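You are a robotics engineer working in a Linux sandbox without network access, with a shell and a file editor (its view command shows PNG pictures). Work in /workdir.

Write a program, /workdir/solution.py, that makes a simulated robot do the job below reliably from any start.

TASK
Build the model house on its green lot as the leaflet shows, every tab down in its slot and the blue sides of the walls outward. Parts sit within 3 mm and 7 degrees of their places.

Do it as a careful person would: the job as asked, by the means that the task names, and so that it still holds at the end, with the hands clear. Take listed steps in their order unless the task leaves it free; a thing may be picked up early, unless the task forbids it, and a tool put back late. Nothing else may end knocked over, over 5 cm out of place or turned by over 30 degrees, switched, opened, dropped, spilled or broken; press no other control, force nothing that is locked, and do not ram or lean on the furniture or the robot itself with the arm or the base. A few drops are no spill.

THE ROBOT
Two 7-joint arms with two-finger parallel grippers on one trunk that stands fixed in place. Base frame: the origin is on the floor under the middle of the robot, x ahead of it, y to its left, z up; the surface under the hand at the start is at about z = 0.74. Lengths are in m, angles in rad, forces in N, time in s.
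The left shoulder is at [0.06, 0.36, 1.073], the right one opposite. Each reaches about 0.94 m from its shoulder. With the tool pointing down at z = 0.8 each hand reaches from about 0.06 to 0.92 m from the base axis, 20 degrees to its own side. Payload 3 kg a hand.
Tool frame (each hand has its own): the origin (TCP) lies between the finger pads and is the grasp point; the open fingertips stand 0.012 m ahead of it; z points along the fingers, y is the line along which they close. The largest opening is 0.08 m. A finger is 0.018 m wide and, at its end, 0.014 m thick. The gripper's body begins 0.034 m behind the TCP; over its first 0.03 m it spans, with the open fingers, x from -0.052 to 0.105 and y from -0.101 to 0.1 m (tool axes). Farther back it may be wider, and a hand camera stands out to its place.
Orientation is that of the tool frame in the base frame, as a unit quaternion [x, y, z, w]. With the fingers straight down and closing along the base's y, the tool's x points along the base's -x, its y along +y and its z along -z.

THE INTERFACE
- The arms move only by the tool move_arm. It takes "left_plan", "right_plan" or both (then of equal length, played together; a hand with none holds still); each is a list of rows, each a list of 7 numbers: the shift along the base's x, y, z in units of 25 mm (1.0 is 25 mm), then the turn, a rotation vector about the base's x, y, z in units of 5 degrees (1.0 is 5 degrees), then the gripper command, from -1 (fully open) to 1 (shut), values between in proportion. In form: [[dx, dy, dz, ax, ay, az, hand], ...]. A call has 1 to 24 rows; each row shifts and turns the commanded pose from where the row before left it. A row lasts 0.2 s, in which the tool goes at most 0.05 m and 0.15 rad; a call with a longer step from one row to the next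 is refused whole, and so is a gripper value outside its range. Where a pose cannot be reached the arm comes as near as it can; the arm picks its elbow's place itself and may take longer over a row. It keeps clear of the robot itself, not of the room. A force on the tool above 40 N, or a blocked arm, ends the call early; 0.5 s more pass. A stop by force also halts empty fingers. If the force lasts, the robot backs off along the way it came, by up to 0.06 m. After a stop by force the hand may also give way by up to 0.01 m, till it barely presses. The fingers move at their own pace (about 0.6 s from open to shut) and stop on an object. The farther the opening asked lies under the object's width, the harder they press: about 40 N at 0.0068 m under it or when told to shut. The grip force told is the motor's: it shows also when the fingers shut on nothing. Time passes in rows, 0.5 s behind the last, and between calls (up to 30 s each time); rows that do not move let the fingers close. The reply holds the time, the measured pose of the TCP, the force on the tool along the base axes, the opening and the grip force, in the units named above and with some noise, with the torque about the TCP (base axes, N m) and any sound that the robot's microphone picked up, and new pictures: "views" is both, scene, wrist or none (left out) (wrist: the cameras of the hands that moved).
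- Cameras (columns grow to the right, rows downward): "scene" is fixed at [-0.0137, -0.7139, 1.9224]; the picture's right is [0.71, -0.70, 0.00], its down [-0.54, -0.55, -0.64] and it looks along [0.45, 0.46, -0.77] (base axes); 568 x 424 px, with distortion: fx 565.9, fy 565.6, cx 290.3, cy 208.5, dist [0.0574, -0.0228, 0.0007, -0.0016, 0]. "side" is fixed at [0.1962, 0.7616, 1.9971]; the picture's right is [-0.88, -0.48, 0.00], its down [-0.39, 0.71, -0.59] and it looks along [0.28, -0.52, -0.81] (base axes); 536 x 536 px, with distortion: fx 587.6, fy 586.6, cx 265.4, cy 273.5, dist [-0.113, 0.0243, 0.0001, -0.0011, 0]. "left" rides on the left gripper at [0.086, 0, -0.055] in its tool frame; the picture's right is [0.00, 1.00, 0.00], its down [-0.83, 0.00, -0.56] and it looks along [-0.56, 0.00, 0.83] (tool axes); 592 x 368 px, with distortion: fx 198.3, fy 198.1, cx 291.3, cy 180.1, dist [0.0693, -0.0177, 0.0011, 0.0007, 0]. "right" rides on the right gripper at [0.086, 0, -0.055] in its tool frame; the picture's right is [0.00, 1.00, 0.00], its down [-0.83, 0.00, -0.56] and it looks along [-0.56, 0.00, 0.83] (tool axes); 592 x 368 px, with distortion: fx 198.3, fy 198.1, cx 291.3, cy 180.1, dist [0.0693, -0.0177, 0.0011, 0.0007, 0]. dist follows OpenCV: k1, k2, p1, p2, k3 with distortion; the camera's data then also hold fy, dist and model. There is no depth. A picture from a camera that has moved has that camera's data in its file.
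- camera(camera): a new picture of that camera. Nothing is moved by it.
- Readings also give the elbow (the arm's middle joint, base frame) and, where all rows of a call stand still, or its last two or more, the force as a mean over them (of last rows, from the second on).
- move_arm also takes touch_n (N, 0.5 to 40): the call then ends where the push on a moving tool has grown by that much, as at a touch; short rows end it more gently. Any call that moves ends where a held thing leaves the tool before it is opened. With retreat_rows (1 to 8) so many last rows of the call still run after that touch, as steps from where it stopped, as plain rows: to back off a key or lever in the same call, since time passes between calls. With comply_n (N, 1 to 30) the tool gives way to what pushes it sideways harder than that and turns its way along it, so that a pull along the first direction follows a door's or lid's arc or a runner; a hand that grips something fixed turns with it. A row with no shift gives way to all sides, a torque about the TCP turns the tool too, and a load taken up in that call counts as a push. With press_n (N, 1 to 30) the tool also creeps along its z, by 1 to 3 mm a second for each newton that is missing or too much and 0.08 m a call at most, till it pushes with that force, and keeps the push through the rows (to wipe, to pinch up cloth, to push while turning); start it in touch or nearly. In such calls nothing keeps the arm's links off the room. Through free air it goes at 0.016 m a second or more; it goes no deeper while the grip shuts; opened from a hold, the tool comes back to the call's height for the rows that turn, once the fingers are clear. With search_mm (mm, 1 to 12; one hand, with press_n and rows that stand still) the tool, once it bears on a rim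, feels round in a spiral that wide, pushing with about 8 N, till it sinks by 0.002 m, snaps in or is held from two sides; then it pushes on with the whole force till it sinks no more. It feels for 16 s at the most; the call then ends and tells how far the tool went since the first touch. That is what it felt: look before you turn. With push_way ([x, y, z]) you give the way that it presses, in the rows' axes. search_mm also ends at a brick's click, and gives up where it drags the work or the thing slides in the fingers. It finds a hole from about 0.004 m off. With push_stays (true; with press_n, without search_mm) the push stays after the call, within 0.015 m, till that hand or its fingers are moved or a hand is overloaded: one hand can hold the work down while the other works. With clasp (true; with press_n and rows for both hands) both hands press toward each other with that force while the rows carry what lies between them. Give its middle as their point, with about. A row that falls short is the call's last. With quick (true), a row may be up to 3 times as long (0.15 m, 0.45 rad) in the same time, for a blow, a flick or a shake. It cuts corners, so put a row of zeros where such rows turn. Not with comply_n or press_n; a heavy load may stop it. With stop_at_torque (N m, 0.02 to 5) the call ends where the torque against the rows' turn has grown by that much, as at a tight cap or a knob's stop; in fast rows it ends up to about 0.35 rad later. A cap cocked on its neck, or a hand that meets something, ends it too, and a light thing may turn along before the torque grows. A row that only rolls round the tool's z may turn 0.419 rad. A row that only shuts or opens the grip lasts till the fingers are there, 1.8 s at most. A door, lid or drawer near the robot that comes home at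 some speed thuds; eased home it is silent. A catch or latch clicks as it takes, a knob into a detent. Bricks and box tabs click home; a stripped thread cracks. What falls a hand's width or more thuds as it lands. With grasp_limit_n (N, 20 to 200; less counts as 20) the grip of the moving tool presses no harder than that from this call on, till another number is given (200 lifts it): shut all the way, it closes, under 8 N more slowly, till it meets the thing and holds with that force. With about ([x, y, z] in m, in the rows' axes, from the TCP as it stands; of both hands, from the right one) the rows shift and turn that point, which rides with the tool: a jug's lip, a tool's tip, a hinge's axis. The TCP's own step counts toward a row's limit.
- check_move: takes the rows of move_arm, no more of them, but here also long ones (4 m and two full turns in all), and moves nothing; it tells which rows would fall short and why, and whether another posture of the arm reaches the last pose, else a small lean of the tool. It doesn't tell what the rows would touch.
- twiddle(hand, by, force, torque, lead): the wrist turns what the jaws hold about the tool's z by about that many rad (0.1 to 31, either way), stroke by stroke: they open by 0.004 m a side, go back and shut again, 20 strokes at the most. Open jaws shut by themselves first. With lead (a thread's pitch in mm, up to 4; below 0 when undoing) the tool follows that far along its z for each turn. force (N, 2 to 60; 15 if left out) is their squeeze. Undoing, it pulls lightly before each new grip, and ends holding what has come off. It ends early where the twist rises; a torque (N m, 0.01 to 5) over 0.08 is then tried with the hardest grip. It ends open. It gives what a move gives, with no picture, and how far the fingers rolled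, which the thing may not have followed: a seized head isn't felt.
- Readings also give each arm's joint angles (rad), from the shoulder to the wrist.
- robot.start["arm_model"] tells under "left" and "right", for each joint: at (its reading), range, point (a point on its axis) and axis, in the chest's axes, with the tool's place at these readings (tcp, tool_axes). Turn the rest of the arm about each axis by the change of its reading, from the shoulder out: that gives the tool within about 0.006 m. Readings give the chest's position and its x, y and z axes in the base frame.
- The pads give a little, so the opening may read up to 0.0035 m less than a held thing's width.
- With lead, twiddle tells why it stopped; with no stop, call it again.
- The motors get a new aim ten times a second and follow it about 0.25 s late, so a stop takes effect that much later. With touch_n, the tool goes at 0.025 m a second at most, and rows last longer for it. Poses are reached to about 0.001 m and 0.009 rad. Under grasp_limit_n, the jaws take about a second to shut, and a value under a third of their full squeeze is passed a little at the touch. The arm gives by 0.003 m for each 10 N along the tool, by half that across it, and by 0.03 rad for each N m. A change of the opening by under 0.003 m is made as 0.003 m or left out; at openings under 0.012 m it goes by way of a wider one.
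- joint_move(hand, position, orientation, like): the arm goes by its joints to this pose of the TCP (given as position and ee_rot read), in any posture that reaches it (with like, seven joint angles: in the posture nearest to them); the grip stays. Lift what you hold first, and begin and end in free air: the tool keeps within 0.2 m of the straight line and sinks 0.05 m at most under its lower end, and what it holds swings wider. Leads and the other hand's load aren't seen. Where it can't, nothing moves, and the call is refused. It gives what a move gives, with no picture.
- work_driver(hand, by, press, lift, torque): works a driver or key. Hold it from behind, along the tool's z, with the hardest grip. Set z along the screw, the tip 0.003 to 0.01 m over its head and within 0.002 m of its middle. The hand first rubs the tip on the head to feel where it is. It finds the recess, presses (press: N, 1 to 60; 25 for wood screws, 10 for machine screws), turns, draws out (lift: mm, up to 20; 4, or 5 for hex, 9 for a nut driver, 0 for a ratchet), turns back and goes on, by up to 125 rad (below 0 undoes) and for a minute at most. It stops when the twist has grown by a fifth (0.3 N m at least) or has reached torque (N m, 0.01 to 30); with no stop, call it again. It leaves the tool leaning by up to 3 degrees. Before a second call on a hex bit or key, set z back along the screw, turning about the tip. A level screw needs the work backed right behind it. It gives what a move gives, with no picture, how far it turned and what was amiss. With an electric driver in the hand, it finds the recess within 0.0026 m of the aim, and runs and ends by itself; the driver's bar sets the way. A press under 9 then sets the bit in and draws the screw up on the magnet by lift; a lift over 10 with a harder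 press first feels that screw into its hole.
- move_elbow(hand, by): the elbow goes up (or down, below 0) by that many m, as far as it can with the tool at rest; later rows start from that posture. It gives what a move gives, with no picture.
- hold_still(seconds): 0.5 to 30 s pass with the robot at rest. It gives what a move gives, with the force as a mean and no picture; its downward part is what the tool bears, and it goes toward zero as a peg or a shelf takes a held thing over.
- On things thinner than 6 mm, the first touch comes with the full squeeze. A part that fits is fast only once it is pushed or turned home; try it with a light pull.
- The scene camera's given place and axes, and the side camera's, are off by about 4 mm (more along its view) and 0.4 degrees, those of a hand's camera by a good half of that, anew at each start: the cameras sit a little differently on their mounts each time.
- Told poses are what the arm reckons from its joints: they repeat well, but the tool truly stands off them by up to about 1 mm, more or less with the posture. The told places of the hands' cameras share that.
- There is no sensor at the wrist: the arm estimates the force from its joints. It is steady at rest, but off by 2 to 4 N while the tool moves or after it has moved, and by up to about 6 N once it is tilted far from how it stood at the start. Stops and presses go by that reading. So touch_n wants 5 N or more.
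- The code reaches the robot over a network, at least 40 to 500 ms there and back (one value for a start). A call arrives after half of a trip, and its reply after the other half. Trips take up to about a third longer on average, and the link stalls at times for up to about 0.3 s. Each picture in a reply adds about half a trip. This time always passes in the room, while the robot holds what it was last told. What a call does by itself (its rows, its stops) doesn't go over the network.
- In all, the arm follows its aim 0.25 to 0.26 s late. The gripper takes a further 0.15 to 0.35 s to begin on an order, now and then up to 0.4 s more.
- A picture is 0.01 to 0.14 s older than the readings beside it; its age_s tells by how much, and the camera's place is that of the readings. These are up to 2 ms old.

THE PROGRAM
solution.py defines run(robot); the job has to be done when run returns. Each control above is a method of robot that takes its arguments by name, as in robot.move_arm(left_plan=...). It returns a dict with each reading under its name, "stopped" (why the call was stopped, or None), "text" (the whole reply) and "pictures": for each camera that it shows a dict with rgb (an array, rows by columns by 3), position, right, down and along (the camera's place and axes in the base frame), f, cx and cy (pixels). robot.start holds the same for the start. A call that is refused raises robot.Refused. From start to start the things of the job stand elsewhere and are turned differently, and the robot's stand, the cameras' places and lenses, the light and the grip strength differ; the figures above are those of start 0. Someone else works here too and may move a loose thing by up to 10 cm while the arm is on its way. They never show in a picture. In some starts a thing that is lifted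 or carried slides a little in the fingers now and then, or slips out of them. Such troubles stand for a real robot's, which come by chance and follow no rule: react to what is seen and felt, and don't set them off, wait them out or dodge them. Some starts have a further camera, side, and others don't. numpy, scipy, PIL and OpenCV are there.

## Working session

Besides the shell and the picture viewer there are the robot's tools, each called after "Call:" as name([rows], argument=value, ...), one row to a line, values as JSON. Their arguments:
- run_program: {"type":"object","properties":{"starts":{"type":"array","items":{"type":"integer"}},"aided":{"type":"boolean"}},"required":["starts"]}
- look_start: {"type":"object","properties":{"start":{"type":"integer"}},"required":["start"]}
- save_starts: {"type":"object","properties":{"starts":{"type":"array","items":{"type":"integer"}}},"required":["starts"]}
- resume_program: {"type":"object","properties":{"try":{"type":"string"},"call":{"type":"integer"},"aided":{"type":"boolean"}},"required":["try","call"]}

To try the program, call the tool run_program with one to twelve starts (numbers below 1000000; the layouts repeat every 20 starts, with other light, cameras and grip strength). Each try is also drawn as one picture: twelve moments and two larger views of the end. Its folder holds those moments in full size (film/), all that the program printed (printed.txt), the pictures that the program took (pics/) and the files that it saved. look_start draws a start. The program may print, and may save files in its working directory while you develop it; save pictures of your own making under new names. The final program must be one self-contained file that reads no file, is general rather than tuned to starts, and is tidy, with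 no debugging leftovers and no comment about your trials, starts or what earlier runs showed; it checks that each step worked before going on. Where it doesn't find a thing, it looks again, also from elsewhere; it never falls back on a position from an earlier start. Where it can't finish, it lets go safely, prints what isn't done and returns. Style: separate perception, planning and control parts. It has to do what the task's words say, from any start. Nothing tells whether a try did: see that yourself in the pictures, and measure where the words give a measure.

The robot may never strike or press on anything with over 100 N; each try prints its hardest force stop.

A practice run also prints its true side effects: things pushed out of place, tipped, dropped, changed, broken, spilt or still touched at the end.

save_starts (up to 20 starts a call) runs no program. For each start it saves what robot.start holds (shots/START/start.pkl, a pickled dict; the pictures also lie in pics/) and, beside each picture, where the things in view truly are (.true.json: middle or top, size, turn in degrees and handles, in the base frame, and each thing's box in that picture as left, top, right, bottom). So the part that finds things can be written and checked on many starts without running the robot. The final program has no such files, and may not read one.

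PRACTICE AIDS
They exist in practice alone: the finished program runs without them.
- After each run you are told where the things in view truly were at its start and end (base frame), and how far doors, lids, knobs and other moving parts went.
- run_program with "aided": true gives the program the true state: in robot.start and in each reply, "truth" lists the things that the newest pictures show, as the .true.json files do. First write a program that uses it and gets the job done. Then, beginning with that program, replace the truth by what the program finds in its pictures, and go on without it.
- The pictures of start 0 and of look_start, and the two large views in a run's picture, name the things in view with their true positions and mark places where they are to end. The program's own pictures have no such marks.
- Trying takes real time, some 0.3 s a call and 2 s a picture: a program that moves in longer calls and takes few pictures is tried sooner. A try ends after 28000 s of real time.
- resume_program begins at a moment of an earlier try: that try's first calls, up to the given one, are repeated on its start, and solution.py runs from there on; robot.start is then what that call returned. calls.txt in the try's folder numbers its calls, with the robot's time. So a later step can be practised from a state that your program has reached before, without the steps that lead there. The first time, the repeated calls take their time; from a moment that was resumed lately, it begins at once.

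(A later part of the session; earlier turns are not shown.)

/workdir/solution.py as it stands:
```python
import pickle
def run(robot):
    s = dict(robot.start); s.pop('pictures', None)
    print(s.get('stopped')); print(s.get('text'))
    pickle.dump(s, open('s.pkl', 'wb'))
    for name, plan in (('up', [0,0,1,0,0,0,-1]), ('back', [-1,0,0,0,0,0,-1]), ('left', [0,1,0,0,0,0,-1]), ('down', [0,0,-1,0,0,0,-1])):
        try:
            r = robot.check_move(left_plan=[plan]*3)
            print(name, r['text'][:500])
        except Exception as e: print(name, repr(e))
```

```bash
cd /workdir; cp /tmp/solution_034.py solution.py; sed -n 1,215p src/d_planning.py
```

```text
# =============================================================================================
# Planning
# =============================================================================================

MARGINS = {FINGER: 0.8 * MM, PALM: 2.5 * MM, WRIST: 10 * MM, LIMB: 10 * MM}
WIDEST = 79 * MM
BACK_OFF = 45 * MM
ARM_BERTH = 12 * MM
LEEWAY = 1.8 * MM


class Setback(Exception):
    """Something did not go as planned; the step is taken up again from what is then seen."""


class Impasse(Exception):
    """The job cannot be taken any further."""


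def likeness(poses, other, distance):
    """From 1 down to 0: how much each pose is like another, given the distance at which that fades."""
    return np.exp(-(((poses - other)[..., :3, :] / (0.6, 0.6, 0.6, distance)) ** 2).sum((-1, -2)))


class Arm:
    """Reach and shape of one arm, taken to work with its elbow up."""
    HAND_BALLS = np.array([(0, 85, -67), (0, -85, -67), (93, 0, -67), (0, 0, -134)]) * MM
    BALL_RADII = np.array([37, 37, 25, 88, 80, 68, 68, 68]) * MM

    def __init__(self, name, start):
        model = start['arm_model'][name]
        points, axes = np.array(model['point']), np.array(model['axis'])
        hand = np.array(model['tcp']) - points[4]
        self.name, self.first_angles = name, np.array(model['at'])
        self.points, self.axes = start['chest position'] + points @ start['chest axes'], axes @ start['chest axes']
        self.shoulder = self.points[0]
        self.upper, self.fore = np.linalg.norm([points[3] - points[0], points[4] - points[3]], axis=1)
        self.kink = np.arccos(abs(unit(points[4] - points[3]) @ axes[4]))
        self.hand_length, self.wrist_offset = abs(hand @ axes[6]), np.linalg.norm(np.cross(hand, axes[6]))
        self.roll_middle = -np.mean(model['range'][6]) * (axes[6] @ model['tool_axes'][2])
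        self.roll_limit = np.ptp(model['range'][6]) / 2
        self.side = np.sign(self.shoulder[1])
        self.parking = shift(0.36, 0.5 * self.side, 1.1) @ turn(EY, np.pi)
        self.parked = self.shape(self.parking, WIDEST)
        self.balked = []

    def links(self, positions, along):
        """Wrist, elbow and wrist angles with the tool at these positions, pointing along these directions."""
        heel = positions - self.hand_length * along
        forearm = unit(unit(heel - self.shoulder) - 0.6 * EZ)
        untwisted = np.cross(unit(np.cross(heel - self.shoulder, EZ)), along)
        for _ in range(4):
            aslant = forearm - dot(forearm, along)[..., None] * along
            overbent = (dot(aslant, untwisted) < 0) & (dot(forearm, along) > 0.85)
            outward = unit(np.where(overbent[..., None], -aslant, aslant) + 0.03 * untwisted)
            wrist = heel - self.wrist_offset * outward
            stretch = np.linalg.norm(wrist - self.shoulder, axis=-1, keepdims=True)
            line = (wrist - self.shoulder) / stretch
            up = unit(EZ - line * line[..., 2:])
            rise, dip = [np.arccos(np.clip((a ** 2 + stretch ** 2 - b ** 2) / (2 * a * stretch), -1, 1))
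                         for a, b in ((self.upper, self.fore), (self.fore, self.upper))]
            forearm = np.cos(dip + self.kink) * line - np.sin(dip + self.kink) * up
        hinge = np.cross(outward, along)
        return SimpleNamespace(
            wrist=wrist, elbow=self.shoulder + self.upper * (np.cos(rise) * line + np.sin(rise) * up), hinge=hinge,
            outward=outward, spare=self.upper + self.fore - stretch[..., 0],
            bend=np.arctan2(dot(forearm, outward), dot(forearm, along)),
            twist=np.arccos(np.clip(dot(np.cross(up, line), hinge), -1, 1)))

    def links_at(self, angles):
        """Wrist, elbow and the wrist's hinge at these joint angles."""
        moved = [np.eye(4)]
        for point, axis, change in zip(self.points, self.axes, angles - self.first_angles):
            moved.append(moved[-1] @ shift(point) @ turn(axis, change) @ shift(-point))
        return SimpleNamespace(wrist=apply(moved[5], self.points[5]), elbow=apply(moved[3], self.points[3]),
                               hinge=moved[5][:3, :3] @ self.axes[5])

    def plain_posture(self, tool):
        """Joint angles like those at the start, with the whole arm turned toward the tool."""
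        way, angles = tool[:3, 3] - self.shoulder, self.first_angles * (1, 1, 0, 1, 0, 1, 1)
        angles[0] = np.arctan2(way[1], way[0]) * self.axes[0, 2]
        return angles

    def roll(self, tools, links):
        """The last joint's angle from the middle of its range."""
        side = tools[..., :3, 0]
        angle = np.arctan2(-dot(side, links.hinge), -dot(side, links.outward))
        return (angle - self.roll_middle + np.pi) % (2 * np.pi) - np.pi

    def strain(self, tools):
        """How awkward these tool poses are for the arm, more so near those it balked at; infinite if out of reach."""
        links = self.links(tools[..., :3, 3], tools[..., :3, 2])
        roll = np.abs(self.roll(tools, links)) / self.roll_limit
        way = links.wrist - self.shoulder
        inward = np.arctan2(-self.side * way[..., 1], way[..., 0])
        able = ((links.spare > 0.006) & (links.spare < 0.485) & (links.bend > -0.45) & (links.bend < 2.7)
                & (links.twist < np.where(links.bend > 0.15, 2.0, 0.5)) & (roll < 0.93)
                & (links.wrist[..., 0] > 0.2) & (inward < 64 * DEG))
        strain = (1.5 * np.exp(-np.abs(links.spare) / 0.015) + np.exp((links.spare - 0.46) / 0.04)
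                  + np.exp((inward - 60 * DEG) / (7 * DEG))
                  + 2 * np.exp(-np.maximum(links.bend, 0) / 0.22) + 0.5 * links.twist ** 2
                  + 0.2 * roll ** 2 + 1.5 * roll ** 12)
        return np.where(able, strain + sum(2 * likeness(tools, goal, 0.07) for goal in self.balked), np.inf)

    def balk(self, goal):
        self.balked = [*self.balked[-5:], goal]

    def raised(self, tool, height):
        """The tool brought up to a height, leaning outward if it is out of reach there otherwise."""
        if height <= tool[2, 3]:
            return tool
        hinge = unit(np.cross(tool[:3, 3] - self.shoulder, EZ))
        tools = np.array([nudge(tool, np.r_[0, 0, height - tool[2, 3], lean * DEG * hinge])
                          for lean in (0, 10, 20, 30)])
        return tools[np.isfinite(self.strain(tools)).argmax()]

    def sweep(self, start, goal):
        """Tool poses on a straight line, turning the way round that the last joint allows."""
        ends = np.array([start, goal])
        rolls = self.roll(ends, self.links(ends[:, :3, 3], ends[:, :3, 2])) + self.roll_middle
        swing = max(abs(rolls[1] - rolls[0]), angle_between(start, goal))
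        count = int(max(distance_between(start, goal) / 0.02, swing / 0.14)) + 1
        share = np.arange(1, count + 1)[:, None] / count
        positions = start[:3, 3] + share * (goal[:3, 3] - start[:3, 3])
        veer = goal[:3, 2] - start[:3, 2]
        along = unit(start[:3, 2] + share * veer - 0.3 * share * (1 - share) * np.linalg.norm(veer) * EZ)
        links, angles = self.links(positions, along), rolls[0] + share * (rolls[1] - rolls[0])
        side = -np.cos(angles) * links.outward - np.sin(angles) * links.hinge
        tools = frames(np.cross(along, side), along, positions)
        return [tool for a, b in zip([start, *tools], tools) for tool in between(a, b, 0.025, 0.18)]

    def spine(self, tools):
        """The middles of balls that roughly fill the hand and the forearm, for many tool poses."""
        links = self.links(tools[:, :3, 3], tools[:, :3, 2])
        forearm = links.wrist[:, None] + np.linspace(0, 1, 4)[:, None] * (links.elbow - links.wrist)[:, None]
        return np.concatenate([self.HAND_BALLS @ tools[:, :3, :3].transpose(0, 2, 1) + tools[:, None, :3, 3],
                               forearm], 1)

    def shape(self, tool, opening, angles=None):
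        """The arm's parts with the tool at this pose, fingers first."""
        links = self.links(tool[:3, 3], tool[:3, 2]) if angles is None else self.links_at(angles)
        limbs = [Thing(LIMB, shift(far) @ bring(EZ, near - far))
                 for far, near in ((links.wrist, links.elbow), (links.elbow, self.shoulder))]
        return [*gripper(tool, opening), Thing(WRIST, shift(links.wrist) @ bring(EZ, links.hinge)), *limbs]


def gripper(tool, opening):
    return [*fingers(tool, opening), Thing(PALM, tool)]


def backed(tool, distance):
    return tool @ shift(0, 0, -distance)


def landmarks(kind, at):
    """A few points spread over a thing, for a camera to aim at."""
    return apply(at, kind.skin.point[:40].astype(float))


def peril(arm, table, points):
    """From 0 up: how likely a thing that falls from these points is to end off the table or out of both arms' reach."""
    reach = np.sqrt((arm.upper + arm.fore + arm.hand_length) ** 2 - (arm.shoulder[2] - table.height) ** 2)
    away = np.linalg.norm(np.abs(points[..., :2]) - np.abs(arm.shoulder[:2]), axis=-1)
    margin = np.minimum(table.inset(points), reach - away)
    return np.exp(-margin / (0.01 + 0.6 * (points[..., 2] - table.height)))


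class Obstacles:
    """Things to keep clear of, the table under them if one is given, and an arm to give a wider berth."""

    def __init__(self, things, table=None, arm=()):
        self.things, self.table, self.floor = [*things, *arm], table, table.height if table else -np.inf
        self.berths = np.repeat([0, ARM_BERTH], [len(things), len(arm)])
        self.middles = np.array([thing.middle for thing in self.things]).reshape(-1, 3)
        self.radii = np.array([thing.kind.body.radius for thing in self.things])

    def room(self, movers, plenty=6 * MM, enough=0):
        """The least clearance that the movers have beyond their margins, told between `enough` and `plenty`."""
        least = plenty
        for mover in movers:
            body, margin = mover.kind.body, MARGINS.get(mover.kind, 0)
            least = min(least, lowest(mover.kind, mover.pose) - self.floor - margin)
            rough = body.distance(apply(inverse(mover.pose), self.middles)) - self.radii - self.berths
            for k in np.flatnonzero(rough < least + margin):
                if least < enough:
                    return least
                thing, spare = self.things[k], margin + self.berths[k]
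                within = max(least + spare, 0) + 0.1 * MM
                least = min(least, gap(body, mover.pose, thing.kind.body, thing.pose, within) - spare)
        return least

    def hidden(self, points, eye):
        hidden = np.zeros(len(points), bool)
        way = points.mean(0) - eye
        nearest = eye + np.clip((self.middles - eye) @ way / (way @ way), 0, 1)[:, None] * way
        spread = np.linalg.norm(points - points.mean(0), axis=1).max()
        for k in np.flatnonzero(np.linalg.norm(self.middles - nearest, axis=1) < self.radii + spread):
            inward = inverse(self.things[k].pose)
            hidden |= self.things[k].kind.body.hides(apply(inward, points), apply(inward, eye), 1 * MM)
        return hidden


def arms_clear(one, other):
    """Whether two arms' shapes keep well apart, leaving aside how close their grippers come to each other."""
    return min(Obstacles(a[3:]).room(b[2:], 0.015) for a, b in ((one, other), (other, one))) >= 0.015


class Grasps:
    """Ways to hold a part: tool poses in its frame, the widths held, and what speaks against each."""

    # Points on the gripper's leading surfaces; the last column tells which finger they ride with.
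    PROBES = np.array(
        [(x, y, -34, 0) for x in (-17, 17) for y in range(-100, 101, 10)]
```

View /workdir/runs/034_start235/film.png

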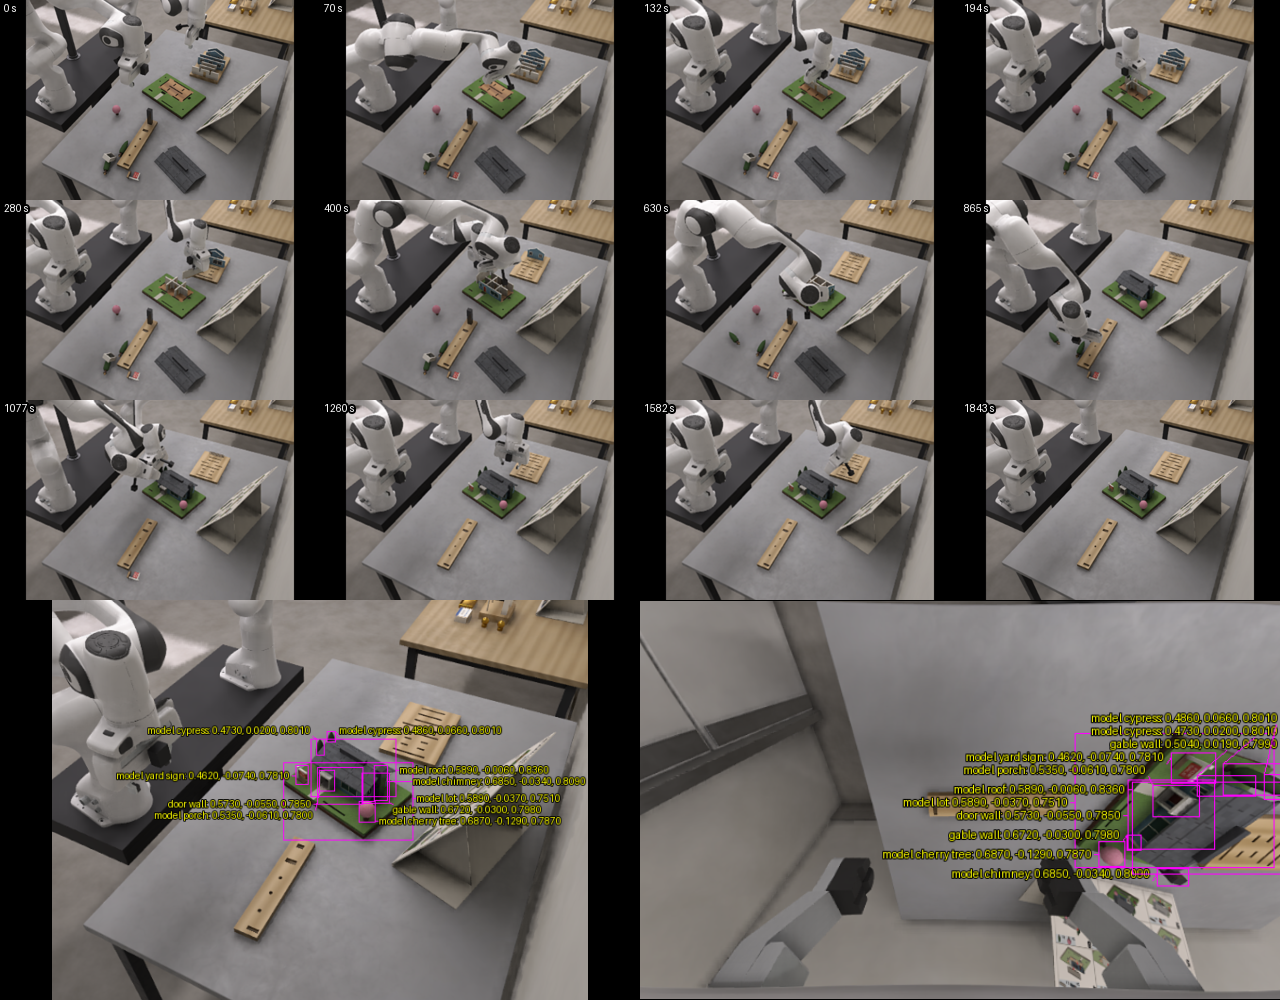

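```bash
cd /workdir; ls runs/034_start235/pics | grep png | tail -70 | tr '\n' ' '; echo; awk '$1>=530' runs/034_start235/calls.txt | awk '{printf "%s:%s:%s ", $1, $2, substr($4,1,3)}'; echo; cat dev/sheet.py | head -30; grep -n "def shove" -A62 src/d_planning.py
```

```text
533_right.png 544_left.png 545_right.png 550_left.png 551_right.png 554_left.png 555_right.png 560_right.png 563_right.png 566_right.png 576_left.png 577_right.png 589_left.png 590_right.png 593_left.png 594_right.png 597_left.png 598_right.png 604_left.png 607_left.png 610_left.png 620_left.png 622_left.png 624_left.png 626_left.png 628_left.png 631_left.png 633_left.png 635_left.png 637_left.png 639_left.png 641_left.png 644_left.png 646_left.png 648_left.png 650_left.png 652_left.png 654_left.png 657_left.png 659_left.png 661_left.png 663_left.png 665_left.png 667_left.png 670_left.png 672_left.png 674_left.png 676_left.png 678_left.png 680_left.png 682_left.png 685_left.png 687_left.png 689_left.png 691_left.png 693_left.png 695_left.png 697_left.png 700_left.png 702_left.png 704_left.png 706_left.png 708_left.png 710_left.png 712_left.png 714_left.png 717_left.png 719_left.png 721_left.png 723_left.png 
530:1144.0:mov 531:1146.0:mov 532:1150.4:mov 533:1151.8:mov 534:1158.1:mov 535:1161.7:mov 536:1162.9:mov 537:1167.9:mov 538:1168.0:cam 539:1168.1:cam 540:1172.1:mov 541:1175.1:mov 542:1175.1:cam 543:1175.3:cam 544:1177.0:mov 545:1179.0:mov 546:1179.1:cam 547:1179.3:cam 548:1184.3:mov 549:1185.4:mov 550:1186.6:mov 551:1188.0:mov 552:1192.0:mov 553:1192.1:cam 554:1196.2:mov 555:1196.3:cam 556:1199.4:mov 557:1200.5:mov 558:1200.6:cam 559:1204.3:mov 560:1206.5:mov 561:1207.7:mov 562:1209.7:mov 563:1215.2:mov 564:1216.4:mov 565:1218.4:mov 566:1220.1:mov 567:1221.4:mov 568:1221.5:cam 569:1225.7:mov 570:1225.8:cam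 571:1229.7:mov 572:1229.8:cam 573:1233.3:mov 574:1233.4:cam 575:1237.6:mov 576:1237.7:cam 577:1260.5:mov 578:1260.5:cam 579:1264.4:mov 580:1264.5:cam 581:1288.1:mov 582:1288.2:cam 583:1292.4:mov 584:1292.5:cam 585:1316.1:mov 586:1316.2:cam 587:1320.1:mov 588:1320.2:cam 589:1342.6:mov 590:1342.7:cam 591:1346.9:mov 592:1347.0:cam 593:1370.6:mov 594:1370.7:cam 595:1374.5:mov 596:1374.7:cam 597:1397.6:mov 598:1397.7:cam 599:1401.9:mov 600:1402.0:cam 601:1424.1:mov 602:1424.2:cam 603:1428.0:mov 604:1428.1:cam 605:1449.7:mov 606:1449.8:cam 607:1454.0:mov 608:1454.1:cam 609:1475.6:mov 610:1475.7:cam 611:1479.5:mov 612:1479.6:cam 613:1500.2:mov 614:1500.3:cam 615:1504.5:mov 616:1504.5:cam 617:1525.8:mov 618:1525.9:cam 619:1529.7:mov 620:1529.8:cam 621:1551.2:mov 622:1551.3:cam 623:1555.5:mov 624:1555.6:cam 625:1577.8:mov 626:1577.8:cam 627:1581.7:mov 628:1581.7:cam 629:1601.9:mov 630:1602.0:cam 631:1606.1:mov 632:1606.2:cam 633:1627.5:mov 634:1627.7:cam 635:1631.5:mov 636:1631.6:cam 637:1654.1:mov 638:1654.2:cam 639:1658.4:mov 640:1658.5:cam 641:1681.0:mov 642:1681.1:cam 643:1685.0:mov 644:1685.1:cam 645:1707.1:mov 646:1707.2:cam 647:1711.5:mov 648:1711.5:cam 649:1734.3:mov 650:1734.4:cam 651:1738.2:mov 652:1738.3:cam 653:1759.9:mov 654:1760.0:cam 655:1764.2:mov 656:1764.3:cam 657:1786.7:mov 658:1786.8:cam 659:1790.7:mov 660:1790.8:cam 661:1813.1:mov 662:1813.2:cam 663:1817.4:mov 664:1817.5:cam 665:1841.4:mov 666:1842.5:mov 
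import cv2,numpy as np,sys,glob
# usage: sheet.py run cols scale flip n1 n2 ...
run,cols,sc,flip=sys.argv[1],int(sys.argv[2]),float(sys.argv[3]),int(sys.argv[4])
ims=[]
for n in sys.argv[5:]:
    f=sorted(glob.glob(f'runs/{run}*/pics/{n}*.png'))[0]
    im=cv2.imread(f)
    if flip: im=im[::-1,::-1]
    im=cv2.resize(im,(int(592*sc),int(368*sc)),interpolation=cv2.INTER_CUBIC)
    cv2.putText(im,n,(5,20),0,0.6,(0,255,255),2); ims.append(im)
while len(ims)%cols: ims.append(ims[0]*0)
cv2.imwrite('v/a.png',np.vstack([np.hstack(ims[i:i+cols]) for i in range(0,len(ims),cols)]))
501:    def shove(self, gain):
502-        """How the fingertips can push a part that is hemmed in or too far away, to `gain` that much ease."""
503-        part, table, others = self.part, self.world.table, Obstacles(self.world.known(self.part))
504-        least = min(others.room([Thing(part.kind, shift(2 * MM * EZ) @ part.pose)]), 0) - 0.5 * MM
505-        ways = [spin[:3, 0] for spin in ANY_TURN]
506-        ways += [(base.pose @ spin)[:3, 0] for base in table.bases for spin in ANY_TURN[::6]]
507-        strokes = np.array([length * way for length in (0.03, 0.06, 0.1) for way in ways])
508-        prospects = [np.isfinite(self.picking_costs(shift(stroke) @ part.pose)).sum(1).max() for stroke in strokes]
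509-        wanted, efforts = self.ease(part.pose) + gain, 20 * np.linalg.norm(strokes, axis=1)
510-        heights = lowest(part.kind, part.pose) + np.array([2, 6, 12, 18, 24, 30, 37]) * MM
511-
512-        def plans():
513-            for k, in in_order(efforts - 2 * np.log1p(prospects)):
514-                slid = between(part.pose, shift(strokes[k]) @ part.pose, 0.01, 1)
515-                if table.inset(apply(slid[-1], part.kind.body.middle)) > min(0.1, table.inset(part.middle)) and all(
516-                        others.room([Thing(part.kind, shift(2 * MM * EZ) @ at)]) >= least for at in slid):
517-                    ease = self.ease(slid[-1])
518-                    plan = ease >= wanted and cheapest(self.pushers(strokes[k], np.array([0, -8, 8]) * MM, heights), 12)
519-                    if plan:
520-                        plan.outcome, plan.cost = slid[-1], plan.cost + efforts[k] - 2 * min(ease, 6)
521-                        yield plan
522-
523-        return cheapest(plans(), 8)
524-
525-    def righting(self):
526-        """How the fingertips can hook behind the rim of a part that leans in its slot, and push it upright."""
527-        at, (length, _, height) = self.part.pose, self.part.kind.body.high
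528-        stroke = -1.3 * height * at[:3, 2] * (1, 1, 0)
529-        offsets, heights = np.linspace(-1, 1, 5) * (length + 5 * MM), at[2, 3] + np.arange(height / 2, height, 1.5 * MM)
530-        plan = np.linalg.norm(stroke) > 4 * MM and cheapest(self.pushers(stroke, offsets, heights), 300)
531-        if plan:
532-            plan.outcome = pose(bring(at[:3, 2], EZ)[:3, :3] @ at[:3, :3], at[:3, 3])
533-        return plan
534-
535-    def pushers(self, stroke, offsets, heights):
536-        """Tool poses behind the part, so far off its middle and so high, for shut fingers to push it this way."""
537-        kind, way, itself = self.part.kind, unit(stroke), Obstacles([self.part])
538-        points, across = apply(self.part.pose, np.vstack([kind.skin.point, kind.body.wire])), np.cross(EZ, way)
539-
540-        def free_run(tool):
541-            return min(FINGER.body.free_run(apply(inverse(finger.pose), points), way @ finger.pose[:3, :3])
542-                       for finger in fingers(tool, 0))
543-
544-        for offset, stance, height in itertools.product(offsets, PUSHING_STANCES, heights):
545-            touching = frames(-across, -EZ, points.mean(0) + offset * across) @ stance
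546-            touching[2, 3] += height - lowest(FINGER, touching)
547-            if np.isinf(free_run(shift(0, 0, 2 * MM) @ touching)):
548-                continue
549-            touching = shift(free_run(touching) * way) @ touching
550-            drawback = (0.5 * abs(offset) / offsets.max() + 20 * (height - heights.min())
551-                        + 0.6 * angle_between(stance, np.eye(4)) + np.isinf(free_run(shift(0, 0, 4 * MM) @ touching)))
552-            for stand_off, twin in itertools.product((6 * MM, 2.5 * MM), HALF_TURN):
553-                tool, sweep = shift(-stand_off * way) @ touching @ twin, stroke + stand_off * way
554-                if self.scene.room(gripper(tool, 0), 0) < 0 or any(
555-                        itself.room(gripper(backed(tool, back), 0), 0) < 0 for back in (0, 0.02)):
556-                    continue
557-                for arm in self.arms:
558-                    rooms = list(itertools.takewhile(lambda room: room is not None, (
559-                        self.way_room(arm, shift(share * sweep) @ tool, 0, 0.03 * EZ) for share in (0, 0.5, 1))))
560-                    if len(rooms) == 3:
561-                        yield SimpleNamespace(arm=arm, tool=tool, stroke=sweep,
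562-                                              cost=arm.strain(tool) + tightness(min(*rooms, stand_off)) + drawback)
563-
```

```bash
cd /workdir; python dev/sheet.py 034_start235 2 1.1 1 620 622 624 626; sed -n 215,500p src/d_planning.py
```

```text
        [(x, y, -34, 0) for x in (-17, 17) for y in range(-100, 101, 10)]
        + [(*corner, 0) for corner in box(17, 101, (-100, -100)) [::2] + box((-52, 110), 15, (-80, -48))]
        + [(x, side * y, z, side) for side in (-1, 1) for x in (-9, 9) for y, z in ((3, 12), (17, 12), (29, -22))],
        np.float32)

    def __init__(self, poses, widths, costs):
        self.poses, self.widths, self.costs = np.array(poses), np.array(widths), np.array(costs)

    def unlike(self, failed):
        """The same grasps, with those marked down that are like the failed ones."""
        return Grasps(self.poses, self.widths,
                      self.costs + sum(1.5 * likeness(self.poses, grasp, 12 * MM) for grasp in failed))

    def probes(self, tools, chosen):
        points = self.PROBES[:, :3] * np.float32(MM) + (
            self.widths[chosen, None] / 2 * self.PROBES[:, 3])[..., None].astype(np.float32) * EY.astype(np.float32)
        tools = tools.astype(np.float32)
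        return points @ tools[:, :3, :3].transpose(0, 2, 1) + tools[:, None, :3, 3]


@lru_cache(None)
def grasps_of(kind):
    poses, widths, costs = [], [], []
    weight, angles = kind.skin.point.mean(0), np.arange(48)[:, None] * 7.5 * DEG
    holds = [*itertools.product(kind.grips, np.array([0, 4, 8, 10.8]) * MM, [0]),
             *itertools.product(kind.tapers, np.array([0, 4]) * MM, [0.5])]
    for (point, axis, width), back, drawback in holds:
        point = np.array(point) * MM
        first = EY if abs(axis[2]) > 0.99 else unit(axis * axis[2] - EZ)
        along = np.cos(angles) * first + np.sin(angles) * np.cross(axis, first)
        lever = np.linalg.norm((point - weight) * (1, 1, 0.3))
        for tool in frames(axis, along, point - back * along):
            x, y, z = np.abs(apply(inverse(tool), kind.body.wire) - (0, 0, -70 * MM)).T
            if not ((x < 20 * MM) & (y < 103 * MM) & (z < 38 * MM)).any():
                poses += [tool, tool @ HALF_TURN[1]]
                widths += [width * MM] * 2
                costs += [lever / 0.025 + 0.8 * (back / 0.01) ** 2 + drawback] * 2
    return Grasps(poses, widths, costs)


@lru_cache(None)
def openings_of(kind, n):
    """The openings, widest first, with which the gripper gets on and off a part in its nth grasp."""
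    grasp, width, itself = grasps_of(kind).poses[n], grasps_of(kind).widths[n], [Thing(kind, np.eye(4))]
    if Obstacles(fingers(grasp, width + 1.5 * MM)).room(itself, 1 * MM) < 0:
        return []
    return [opening for opening in np.clip([width + 16 * MM, width + 9 * MM], 14 * MM, WIDEST) if all(
        Obstacles(itself).room(gripper(backed(grasp, back), opening), 1 * MM) >= 0 for back in (0, 0.012, 0.028))]


class Destination:
    """Poses in which a part may be let go, and what speaks against each.

    side, height: where the part comes in from
    blindness:    how much of it is hidden there along each of the sight lines
    twins:        further turns in which a part that is already held may take these poses
    """

    def __init__(self, seats, costs, side=np.zeros(3), height=25 * MM, blindness=np.zeros(len(SIGHT_LINES)),
                 twins=np.eye(4)[None]):
        self.seats, self.costs = np.array(seats), np.array(costs, float)
        self.side, self.height, self.blindness, self.twins = side, height, blindness, twins
        self.lead_in = side + height * EZ


def in_order(costs, tries=None):
    """Indices of the finite costs, cheapest first."""
    order = np.argsort(costs, axis=None)[:tries]
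    return zip(*np.unravel_index(order[np.isfinite(costs.take(order))], costs.shape))


def cheapest(plans, among):
    """The cheapest of the first few plans, or None."""
    return min(itertools.islice(filter(None, plans), among), key=lambda plan: plan.cost, default=None)


def is_novel(grasp, tried, limit):
    """Whether there is room for one more try, and this grasp is unlike the earlier ones."""
    return len(tried) < limit and not any(
        distance_between(grasp, other) < 6 * MM and angle_between(grasp, other) < 0.4 for other in tried)


def tightness(room):
    return 1.5 * (1 - room / (6 * MM)) ** 2


class Transfer:
    """Plans how one part gets from where it is to a destination: in one hand, or handed to the other.

    With a `squeeze`, the hand that takes the part may be that much short of room.
    """

    def __init__(self, world, arms, part, destination, failed_grasps, squeeze=0):
        self.world, self.arms, self.part, self.destination, self.squeeze = world, arms, part, destination, squeeze
        self.scene = Obstacles(world.known(part), world.table)
        self.scenes = {arm: Obstacles(world.known(part), world.table, other.parked)
                       for arm, other in zip(arms, arms[::-1])}
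        self.relief = Relief(world.known(part), world.table)
        self.relief.heights = cv2.erode(self.relief.heights, np.ones((3, 3), np.uint8))
        self.grasps, self.rooms_at_seats = grasps_of(part.kind).unlike(failed_grasps), {}
        for name in ('seat_costs', 'can_pick', 'best_place', 'offers'):
            setattr(self, name, lru_cache(None)(getattr(self, name)))

    def rough_costs(self, arm, at, grasps):
        """What speaks against each grasp with the part at this pose, by the quick tests alone."""
        tools = at @ grasps.poses
        costs = np.where(tools[:, 2, 2] < -0.4, 3.4 * (1 + tools[:, 2, 2]), np.inf)
        live = np.flatnonzero(np.isfinite(costs))
        costs[live] += arm.strain(tools[live])
        live = np.flatnonzero(np.isfinite(costs))
        points = grasps.probes(tools[live], live)
        costs[live[(points[..., 2] < self.relief.at(points) - 0.5 * MM - self.squeeze).any(1)]] = np.inf
        return costs

    def seat_costs(self, arm, grasps):
        """The same for each seat of the destination, where the hand's camera should see the part."""
        eyes = (grasps.poses @ CAMERA_ON_TOOL)[:, :3, 3] - self.part.kind.body.middle
        return np.array([self.rough_costs(arm, seat, grasps) + cost
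                         + 6 * self.destination.blindness[(eyes @ (SIGHT_LINES @ seat[:3, :3]).T).argmax(1)]
                         for seat, cost in zip(self.destination.seats, self.destination.costs)])

    def way_room(self, arm, tool, opening, aside, leeway=0):
        """The room for the hand at a tool pose, on its way back from there, and shifted aside; or None."""
        least = 6 * MM
        for at in (tool, backed(tool, 0.015), backed(tool, BACK_OFF), shift(aside) @ tool):
            if not np.isfinite(arm.strain(at)):
                return None
            least = min(least, self.scenes[arm].room(arm.shape(at, opening), enough=-leeway))
            if least < -leeway:
                return None
        return least

    def picking_costs(self, at):
        return np.array([self.rough_costs(arm, at, self.grasps) for arm in self.arms]) + self.grasps.costs

    def can_pick(self, arm, n):
        return self.picking(arm, n, self.part.pose)

    def picking(self, arm, n, at):
        grasp, width, plans = self.grasps.poses[n], self.grasps.widths[n], []
        for opening in openings_of(self.part.kind, n):
            room = self.way_room(arm, at @ grasp, opening, 0.03 * EZ, self.squeeze)
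            if room is not None:
                plans.append(SimpleNamespace(arm=arm, grasp=grasp, width=width, opening=opening,
                                             cost=tightness(min(room, (opening - width) / 2))))
        return cheapest(plans, 2)

    def can_place(self, arm, k, n):
        place = self.placing(arm, k, self.grasps.poses[n], self.grasps.widths[n])
        return place if place and openings_of(self.part.kind, n) else None

    def best_place(self, arm, n):
        return cheapest((self.can_place(arm, k, n) for k, in in_order(self.seat_costs(arm, self.grasps)[:, n], 24)), 1)

    def placing(self, arm, k, grasp, width, leeway=0):
        seat, opening = self.destination.seats[k], np.clip(width + 9 * MM, 14 * MM, WIDEST)
        case = arm, opening, leeway, np.rint(seat @ grasp * 1e4).astype(int).tobytes()
        if case not in self.rooms_at_seats:
            self.rooms_at_seats[case] = self.way_room(arm, seat @ grasp, opening, self.destination.lead_in, leeway)
        room = self.rooms_at_seats[case]
        return None if room is None else SimpleNamespace(seat=seat, index=k, opening=opening, cost=tightness(room))

    def direct(self):
        """A grasp with which one hand can both take the part and put it in its place."""
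        costs = self.picking_costs(self.part.pose)[:, None] + [self.seat_costs(arm, self.grasps) for arm in self.arms]

        def plans():
            for a, k, n in in_order(costs, 40000):
                pick = self.can_pick(self.arms[a], n)
                place = pick and self.can_place(self.arms[a], k, n)
                if place:
                    yield SimpleNamespace(pick=pick, cost=costs[a, k, n] + pick.cost + place.cost)

        return cheapest(plans(), 30)

    def by_handover(self, relay=False):
        """A grasp with which one hand can take the part and pass it to the other."""
        costs = self.picking_costs(self.part.pose)

        def plans():
            tried = [[], []]
            for a, n in in_order(costs, 3000):
                grasp = self.grasps.poses[n]
                pick = is_novel(grasp, tried[a], 6 if relay else 16) and self.can_pick(self.arms[a], n)
                if pick:
                    tried[a].append(grasp)
                    passing = self.handover(self.arms[a], grasp, pick.width, relay)
                    if passing:
                        yield SimpleNamespace(pick=pick, cost=costs[a, n] + pick.cost + passing.cost + 2.5)

        return cheapest(plans(), 2 if relay else 4)

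    def pick(self):
        plans = [self.direct()]
        if not plans[0] or plans[0].cost > 7:
            plans.append(self.by_handover())
        plan = cheapest(plans, 2) or self.by_handover(relay=True)
        return plan and plan.pick

    def place(self, arm, grasp, width):
        """The seat to which this arm can bring the part, held as it is."""
        twins = self.destination.twins
        costs = self.seat_costs(arm, Grasps(twins @ grasp, [width] * len(twins), [0] * len(twins)))

        def plans():
            for k, n in in_order(costs, 600):
                place = self.placing(arm, k, twins[n] @ grasp, width, LEEWAY)
                if place:
                    place.seat, place.cost = place.seat @ twins[n], place.cost + costs[k, n]
                    yield place

        return cheapest(plans(), 8)

    def handover(self, giver, grasp, width, relay=False):
        """Where the giver holds the part out and how the other takes it: to place it or, in a relay, pass it back."""
        taker = next(arm for arm in self.arms if arm is not giver)
        relative = inverse(grasp) @ self.grasps.poses
        costs = self.grasps.costs + 0.8 * (relative[:, 2, 2] - 0.1) ** 2
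        if not relay:
            costs += self.seat_costs(taker, self.grasps).min(0)
        live = np.flatnonzero(np.isfinite(costs))
        points = self.grasps.probes(relative[live], live)
        for piece in gripper(np.eye(4), width):
            distances = piece.kind.body.distance(apply(inverse(piece.pose), points.reshape(-1, 3)))
            costs[live[(distances.reshape(points.shape[:2]) < 3 * MM).any(1)]] = np.inf
        release = min(width + 9 * MM, WIDEST)
        holding = Obstacles(gripper(np.eye(4), width) + gripper(np.eye(4), release)[:2]
                            + gripper(shift(0, 0, -0.02), release) + gripper(shift(0, 0, -BACK_OFF), release))

        def plans():
            tried, useful = [], (n for n, in in_order(costs) if relay or self.best_place(taker, n))
            for n in itertools.islice(useful, 800):
                taking, taken_width = self.grasps.poses[n], self.grasps.widths[n]
                for opening in openings_of(self.part.kind, n)[:1] if is_novel(taking, tried, 16) else ():
                    room = min(holding.room(gripper(backed(relative[n], back), opening), 8 * MM)
                               for back in (0, 0.02, BACK_OFF)) - 2 * MM
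                    if room < 0:
                        continue
                    tried.append(taking)
                    sequel = self.handover(taker, taking, taken_width) if relay else self.best_place(taker, n)
                    meeting = sequel and self.meeting(giver, taker, relative[n], inverse(grasp), max(opening, release))
                    if meeting:
                        yield SimpleNamespace(giver_tool=meeting.tool, grasp=taking, width=taken_width, opening=opening,
                                              release=release,
                                              cost=costs[n] + tightness(room) + sequel.cost + meeting.cost)

        return cheapest(plans(), 2 if relay else 4)

    def aloft_costs(self, arm, tools):
        """What speaks against holding the tool in these poses in free air, and the arm's spine in each."""
        costs = arm.strain(tools) + np.where(np.isfinite(arm.strain(backed(tools, BACK_OFF))), 0, np.inf)
        spines = arm.spine(tools)
        low = (spines[..., 2] - arm.BALL_RADII < self.relief.at(spines) + 0.025).any(1)
        return np.where(low | (tools[:, 2, 2] > 0.2), np.inf, costs), spines

    def offers(self, giver):
        """The poses in which a hand can hold something out, low over the table: tools, costs and spines."""
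        spots = np.array([(x, y, self.world.table.height + z) for x in (0.4, 0.5, 0.6)
                          for y in (-0.24, -0.12, 0, 0.12, 0.24) for z in (0.11, 0.15, 0.2, 0.27)])
        tools = np.vstack([shift(spot) @ MEETING_TURNS for spot in spots])
        costs, spines = self.aloft_costs(giver, tools)
        costs += 10 * (tools[:, 2, 3] + self.relief.at(tools[:, :3, 3]) - 2 * self.world.table.height - 0.11)
        risks = 3 * peril(giver, self.world.table, tools[:, :3, 3])
        return [array[costs < 4] for array in (tools, costs + risks, spines)]

    def meeting(self, giver, taker, relative, load, opening):
        """A pose for the giver's tool in which both arms are at ease."""
        tools, costs, spines = self.offers(giver)
        takers_costs, takers_spines = self.aloft_costs(taker, tools @ relative)
        apart = np.linalg.norm(spines[:, 3:, None] - takers_spines[:, None, 4:], axis=3).min((1, 2))
        costs = np.where(apart > 0.17, costs + takers_costs, np.inf)
        for k, in in_order(costs, 40):
            tool, taking = tools[k], tools[k] @ relative
            movers = [*giver.shape(tool, opening), *taker.shape(taking, opening), Thing(self.part.kind, tool @ load)]
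            if self.scene.room(movers, 0.02, 0.02) >= 0.02 and all(
                    arms_clear(giver.shape(backed(tool, a), opening), taker.shape(backed(taking, b), opening))
                    for a, b in ((0, 0), (BACK_OFF, 0), (0, BACK_OFF))):
                return SimpleNamespace(tool=tool, cost=costs[k])
        return None

    def ease(self, at):
        """How easy the part would be to take in this pose, by a sample of the grasps; 0 if none has room."""
        likely = list(in_order(self.picking_costs(at)))
        stride = len(likely) // 60 + 1
        return np.log1p(stride * sum(bool(self.picking(self.arms[a], n, at)) for a, n in likely[::stride]))
```

View /workdir/v/a.png

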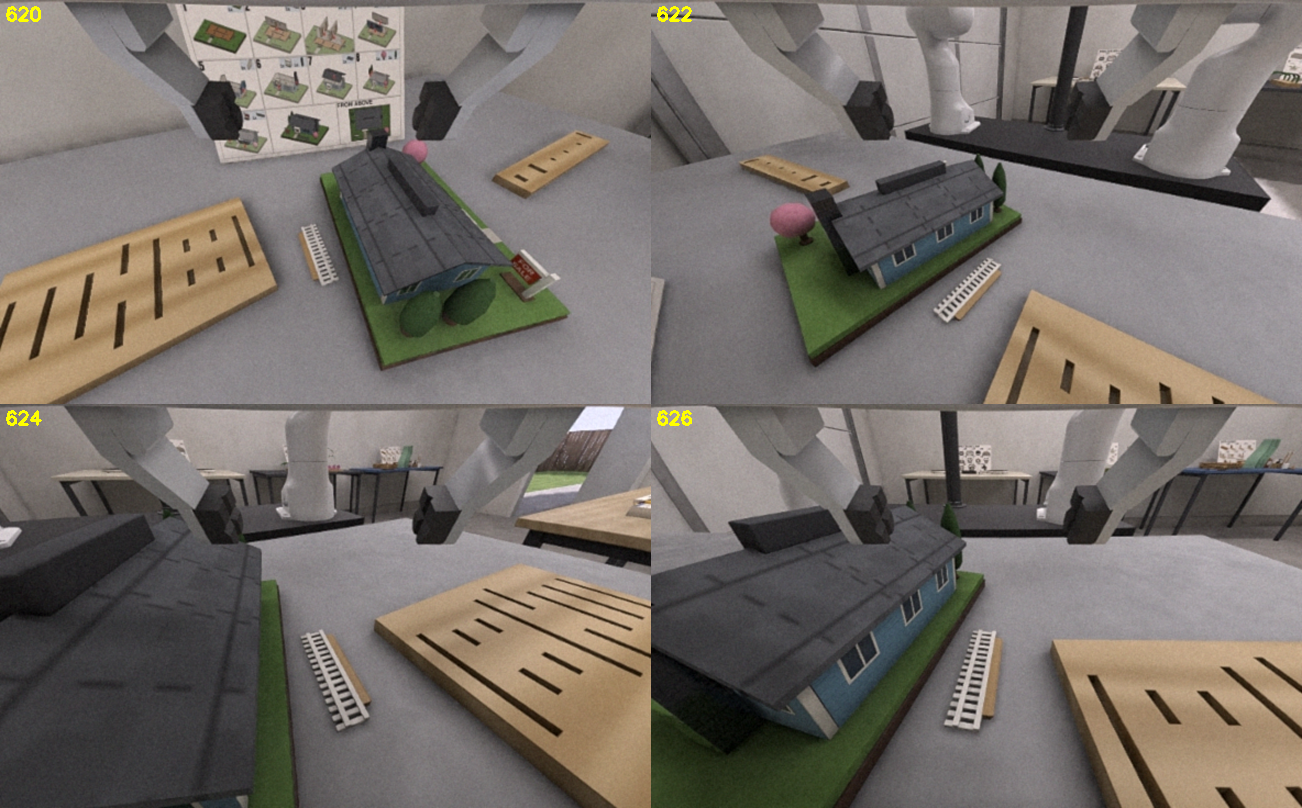

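```bash
cd /workdir/dev; cat stress.py; cat fake.py | head -120; grep -n "FENCE\b" ../src/b_kit.py ../src/d_planning.py; grep -n "PUSHING_STANCES =" -A4 ../src/*.py; grep -n "^FINGER\|^PALM\|^WRIST\|^LIMB" -A4 ../src/b_kit.py
```

```text
"""stress.py RATE [parts]: a practice solution.py that lets parts go on their way, to exercise the recovery"""
import sys,os
os.system('./build.sh dev')
open('/workdir/solution.py','a').write('''
_DUE, _play, _RATE, _WHICH = {}, Rig.play, %s, %s
def _dropping(rig, paths, **guards):
    for hand, path in paths.items():
        if hand.part and not guards and len(path) > 3 and hand.part in _DUE and hand.opening == 0:
            _DUE[hand.part] -= len(path)
            if _DUE[hand.part] <= 0:
                cut = max(len(path) + _DUE.pop(hand.part), 1); _play(rig, {hand: path[:cut]})
                part, hand.part, hand.opening = hand.part, None, min(hand.width + 14 * MM, WIDEST)
                _log('LET GO', part.kind.name, _mm(part.middle).round())
                _play(rig, {hand: [hand.origin]}); hand.opening = 0; _play(rig, {hand: [hand.origin]})
                raise Dropped(part)
    return _play(rig, paths, **guards)
Rig.play = _dropping
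def _build(b):
    rng = np.random.default_rng(int(abs(np.sum(b.rig.reading['left_joint angles']) + np.sum(b.rig.reading['right_position'])) * 1e6) + %d)
    for k, p in enumerate(b.steps):
        if rng.random() < _RATE and k in _WHICH: _DUE[p] = int(rng.integers(1, 5) if rng.random() < .4 else rng.integers(5, 24))
    b.persist(b.scout.survey)
    for part in b.steps:
        try:
            if part.kind is ROOF: b.mend()
            b.persist(b.install, part); b.placed.append(part)
        except Impasse as e:
            _print('GAVE UP', part.kind.name, e); _log('GAVE UP', part.kind.name)
            if part.kind in RACK_ORDER: return
    b.mend()
Builder.build = _build
print = lambda *a, **k: _print(*a, **k) if 'file' in k else (_log('SAY', *a), a[0] != 'setback:' and _print(*a))
'''%(sys.argv[1],sys.argv[2] if len(sys.argv)>2 else 'range(15)',int(sys.argv[3]) if len(sys.argv)>3 else 0))
"""fake.py layout[:droprate[:seed]] ... : kinematic stand-in for logic tests"""
import os,sys,pickle,types,time,copy
os.environ['OMP_NUM_THREADS']=os.environ['OPENBLAS_NUM_THREADS']='1'
m=types.ModuleType('m'); exec(compile(open('/workdir/dev/sol.py').read()+open('/workdir/dev/hooks.py').read(),'sol','exec'),m.__dict__)
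globals().update({k:v for k,v in vars(m).items() if k[0]!='_' and k not in('print','run')})
Hand.shape=property(lambda h:h.arm.shape(h.tool,h.width)); Hand.slouch=0; Hand.unwind=lambda h:None
class Fake:
    class Refused(Exception): pass
    def __init__(s,lay,rate,seed):
        P,T=pickle.load(open(f'/workdir/dev/world{lay}.pkl','rb')); s.w=w=World(); vars(w.table).update(T); s.rate=rate; s.rng=np.random.default_rng(seed); s.drops=0
        for t,p in zip([w.stand,*w.bases,*w.parts],P): t.pose=p
        st=pickle.load(open('/workdir/shots/0/start.pkl','rb')); s.t=0; s.H=('left','right'); s.arm={h:Arm(h,st) for h in s.H}; s.warned=set()
        s.tool={h:pose(Rotation.from_quat(st[h+'_ee_rot']).as_matrix(),st[h+'_position']) for h in s.H}; s.width={h:.08 for h in s.H}; s.held={}
        s.start=dict(st,**s.read())
    def read(s,stopped=None):
        r=dict(stopped=stopped,t=s.t,text='')
        for h in s.H: r.update({h+'_position':s.tool[h][:3,3].round(4).tolist(),h+'_ee_rot':Rotation.from_matrix(s.tool[h][:3,:3]).as_quat().round(3).tolist(),h+'_gripper_width':s.width[h],h+'_force':[0,0,0]})
        return r
    def warn(s,*a):
        if a[:3] not in s.warned: s.warned.add(a[:3]); m._log('FAKE',*a)
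    def fall(s,p,spread):
        w=s.w; k=p.kind
        for _ in range(50):
            T=turn(EZ,s.rng.uniform(0,7))@k.rests[s.rng.integers(1,len(k.rests))]; T[:3,3]=p.middle+s.rng.normal(size=3)*spread-apply(T,k.body.middle)
            T=Relief(w.known(p),w.table).rest(k,T[None])[0]; low=lowest(k,T)-w.table.height
            if low<1e-3 or abs(low-LOT_HEIGHT)<1e-3 and (np.abs(apply(inverse(w.lot.pose)@T,k.body.middle))[:2]<(.14,.1)).all(): break
        p.pose=T; m._log('FAKE fell',k.name,p.middle.round(3)*1e3)
    def grip(s,h,o):
        if h in s.held:
            if o>s.width[h]:
                p=s.held.pop(h)[0]; s.width[h]=o
                if any(q is p for q,_ in s.held.values()): return
                seats=[nearest_twin(p.kind,s.w.lot.pose@at,p.pose) for k,at,_ in LEAFLET_STEPS if k is p.kind]; seat=min(seats,key=lambda T:distance_between(T,p.pose))
                if distance_between(seat,p.pose)<.007: m._log('FAKE seated',m._six(difference(p.pose,seat))); p.pose=seat
                elif lowest(p.kind,p.pose)-s.w.table.height>.004: s.warn('let go high',p.kind.name,s.t); s.fall(p,.02)
                else: p.pose=rested_pose(p,s.w.table)
            return
        if o<s.width[h]-.002:
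            for p in s.w.parts:
                q=apply(inverse(s.tool[h])@p.pose,np.vstack([p.kind.skin.point,p.kind.body.wire])); q=q[(abs(q[:,0])<.009)&(abs(q[:,2]-.002)<.01)&(abs(q[:,1])<s.width[h]/2)]
                if len(q)>2 and np.ptp(q[:,1])>o:
                    p.pose=s.tool[h]@shift(0,-(q[:,1].max()+q[:,1].min())/2,0)@inverse(s.tool[h])@p.pose; s.held[h]=p,inverse(s.tool[h])@p.pose; s.width[h]=np.ptp(q[:,1]); return
        s.width[h]=o
    def move_arm(s,touch_n=None,press_n=None,**k):
        plans={h:k[h+'_plan'] for h in s.H if h+'_plan' in k}; s.t+=.6
        for n in range(len(next(iter(plans.values())))):
            s.t+=.2
            for h,rows in plans.items():
                r=np.array(rows[n]); step=np.r_[r[:3]*.025,r[3:6]*5*DEG]; assert np.linalg.norm(step[:3])<=.05 and np.linalg.norm(step[3:])<=.15 and len(rows)<=24,step
                T=nudge(s.tool[h],step+(n==0)*step.any()*np.r_[s.rng.normal(size=3)*2e-4,0,0,0]); s.grip(h,(1-r[6])*.04); p=None
                if h in s.held:
                    p,g=s.held[h]; q=inverse(s.w.lot.pose)@T@g
                    if touch_n and step[2]<0 and q[2,2]>.9 and q[2,3]<0 and abs(q[0,3])<.15 and abs(q[1,3])<.1: return s.read('as much as was asked')
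                    p.pose=T@g
                    if not touch_n and s.drops<3 and s.rng.random()<s.rate*np.linalg.norm(step[:3])/.4:
                        s.drops+=1; del s.held[h]; s.width[h]=0; s.fall(p,.06); return s.read('(%s hand): the held thing left the tool'%h)
                if touch_n and not p and s.width[h]<.002 and abs(step[2])<1e-3:
                    for q in s.w.parts:
                        if any(gap(f.kind.body,f.pose,q.kind.body,q.pose,.002)<0 for f in fingers(T,0)): q.pose=shift(step[:2],0)@q.pose
                s.tool[h]=T; o=s.H[h=='left']; shape=s.arm[h].shape(T,s.width[h])
                if not np.isfinite(s.arm[h].strain(T)): s.warn('strain',h,round(s.t,-1))
                for a in shape+([p] if p and not touch_n and step.any() else []):
                    for b in s.w.known(p)+s.arm[o].shape(s.tool[o],s.width[o]):
                        if np.linalg.norm(a.middle-b.middle)<a.kind.body.radius+b.kind.body.radius and (d:=gap(a.kind.body,a.pose,b.kind.body,b.pose,.002))<-.0015: s.warn('hit',a.kind.name,b.kind.name,m._mm(d))
        return s.read()
    def camera(s,camera):
        h=camera; cam=s.tool[h]@CAMERA_ON_TOOL; v=View.__new__(View); v.told=cam; v.eye=Eye(); v.slack=np.eye(4); v.table=s.w.table
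        v.focal,v.centre,v.size=396.,np.array([582.1,359.7]),np.array([1184,736]); o=s.H[h=='left']
        c=v.bare_table().draw(s.w.known()+fingers(s.tool[h],s.width[h])+s.arm[o].shape(s.tool[o],s.width[o]),cam)
        gy,gx=np.gradient(c.nearness); X,Y=np.meshgrid(np.arange(1184)-582.1,np.arange(736)-359.7); N=unit(np.dstack([gx*396,gy*396,c.nearness-gx*X-gy*Y]))@cam[:3,:3].T
        tones=PAINT_TONES.copy(); tones[0]=(.5,.45,.4); rgb=(tones[c.paint]*150*(.72-N@(.1,.15,.28))[...,None]-8).astype(np.float32)
        rgb=cv2.GaussianBlur(cv2.resize(rgb,(592,368),interpolation=cv2.INTER_AREA),(0,0),.6); s.t+=.3
        rgb=np.clip(rgb+s.rng.normal(size=rgb.shape)*1.5,0,255).astype(np.uint8)
        truth=[dict(name=t.kind.name,centre=t.middle) for t in s.w.known()]
        return dict(stopped=None,truth=truth,pictures={h:dict(rgb=rgb,position=cam[:3,3],right=cam[:3,0],down=cam[:3,1],along=cam[:3,2],f=198.,cx=291.3,cy=180.1)})
for a in sys.argv[1:]:
    lay,rate,seed=(a.split(':')+['0','0'])[:3]; m._S.n=0; f=Fake(lay,float(rate),int(seed)); print('==',a); m.run(f,open(f'/tmp/fake{a.replace(":","_")}.txt','w'))
    print('truly unseated',[p.kind.name for p in f.w.parts if min(distance_between(f.w.lot.pose@at,p.pose) for k,at,_ in LEAFLET_STEPS if k is p.kind)>.001])
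../src/b_kit.py:246:FENCE = Kind(
../src/b_kit.py:297:    (FENCE, place(30, -90), (0, 0)),
../src/b_kit.py:311:RACK_ORDER = [HALL, CROSS, CROSS, WINDOW_WALL, DOOR_WALL, GABLE, GABLE, FENCE]
../src/d_planning.py:565:PUSHING_STANCES = [*(turn(EY, lean * DEG) for lean in (0, -20, -40)),
../src/d_planning.py-566-                   *(turn(EX, lean * DEG) @ turn(EZ, 90 * DEG) for lean in (0, -30, 30))]
../src/d_planning.py-567-MEETING_TURNS = np.array([bring(EZ, way) @ spin for way in sphere_points(60) if way[2] < 0.2 for spin in ANY_TURN[::2]])
../src/d_planning.py-568-
../src/d_planning.py-569-
325:PALM = Kind('hand', [Solid(corners, ANYTHING) for corners in (
326-    box(17, 101, (-100, -34)), box(17, 60, (-34, -34)) + box(32, 45, (-105, -85)), box((-52, -17), 16, (-80, -45)),
327-    box((76, 110), 15, (-84, -50)), slab([(30, -100), (30, -84), (80, -64), (80, -84)], 15),
328-    lathe([(46, -260), (46, -105)], 10), lathe([(88, -156), (88, -112)], 10))], spacing=8 * MM)
329:FINGER = Kind('finger', [Solid(corners, ANYTHING) for corners in (
330-    box(9, (0, 14), (-6, 12)), box(9, (0, 14), (-6, -6)) + box(10.5, (10, 26), (-22, -22)),
331-    box(10.5, (10, 26), (-34, -22)))], spacing=4 * MM)
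332:WRIST = Kind('wrist', [Solid(lathe([(40, -110), (60, -55), (60, 55), (40, 110)], 10), ANYTHING)], spacing=20 * MM)
333:LIMB = Kind('limb', [Solid(lathe([(55, 0), (68, 120), (68, 400), (40, 450)], 10), ANYTHING)], spacing=20 * MM)
334-
335-CAMERA_ON_TOOL = shift(0.086, 0, -0.055) @ turn(EY, -34.27 * DEG) @ turn(EZ, 90 * DEG)
336-
337-
```

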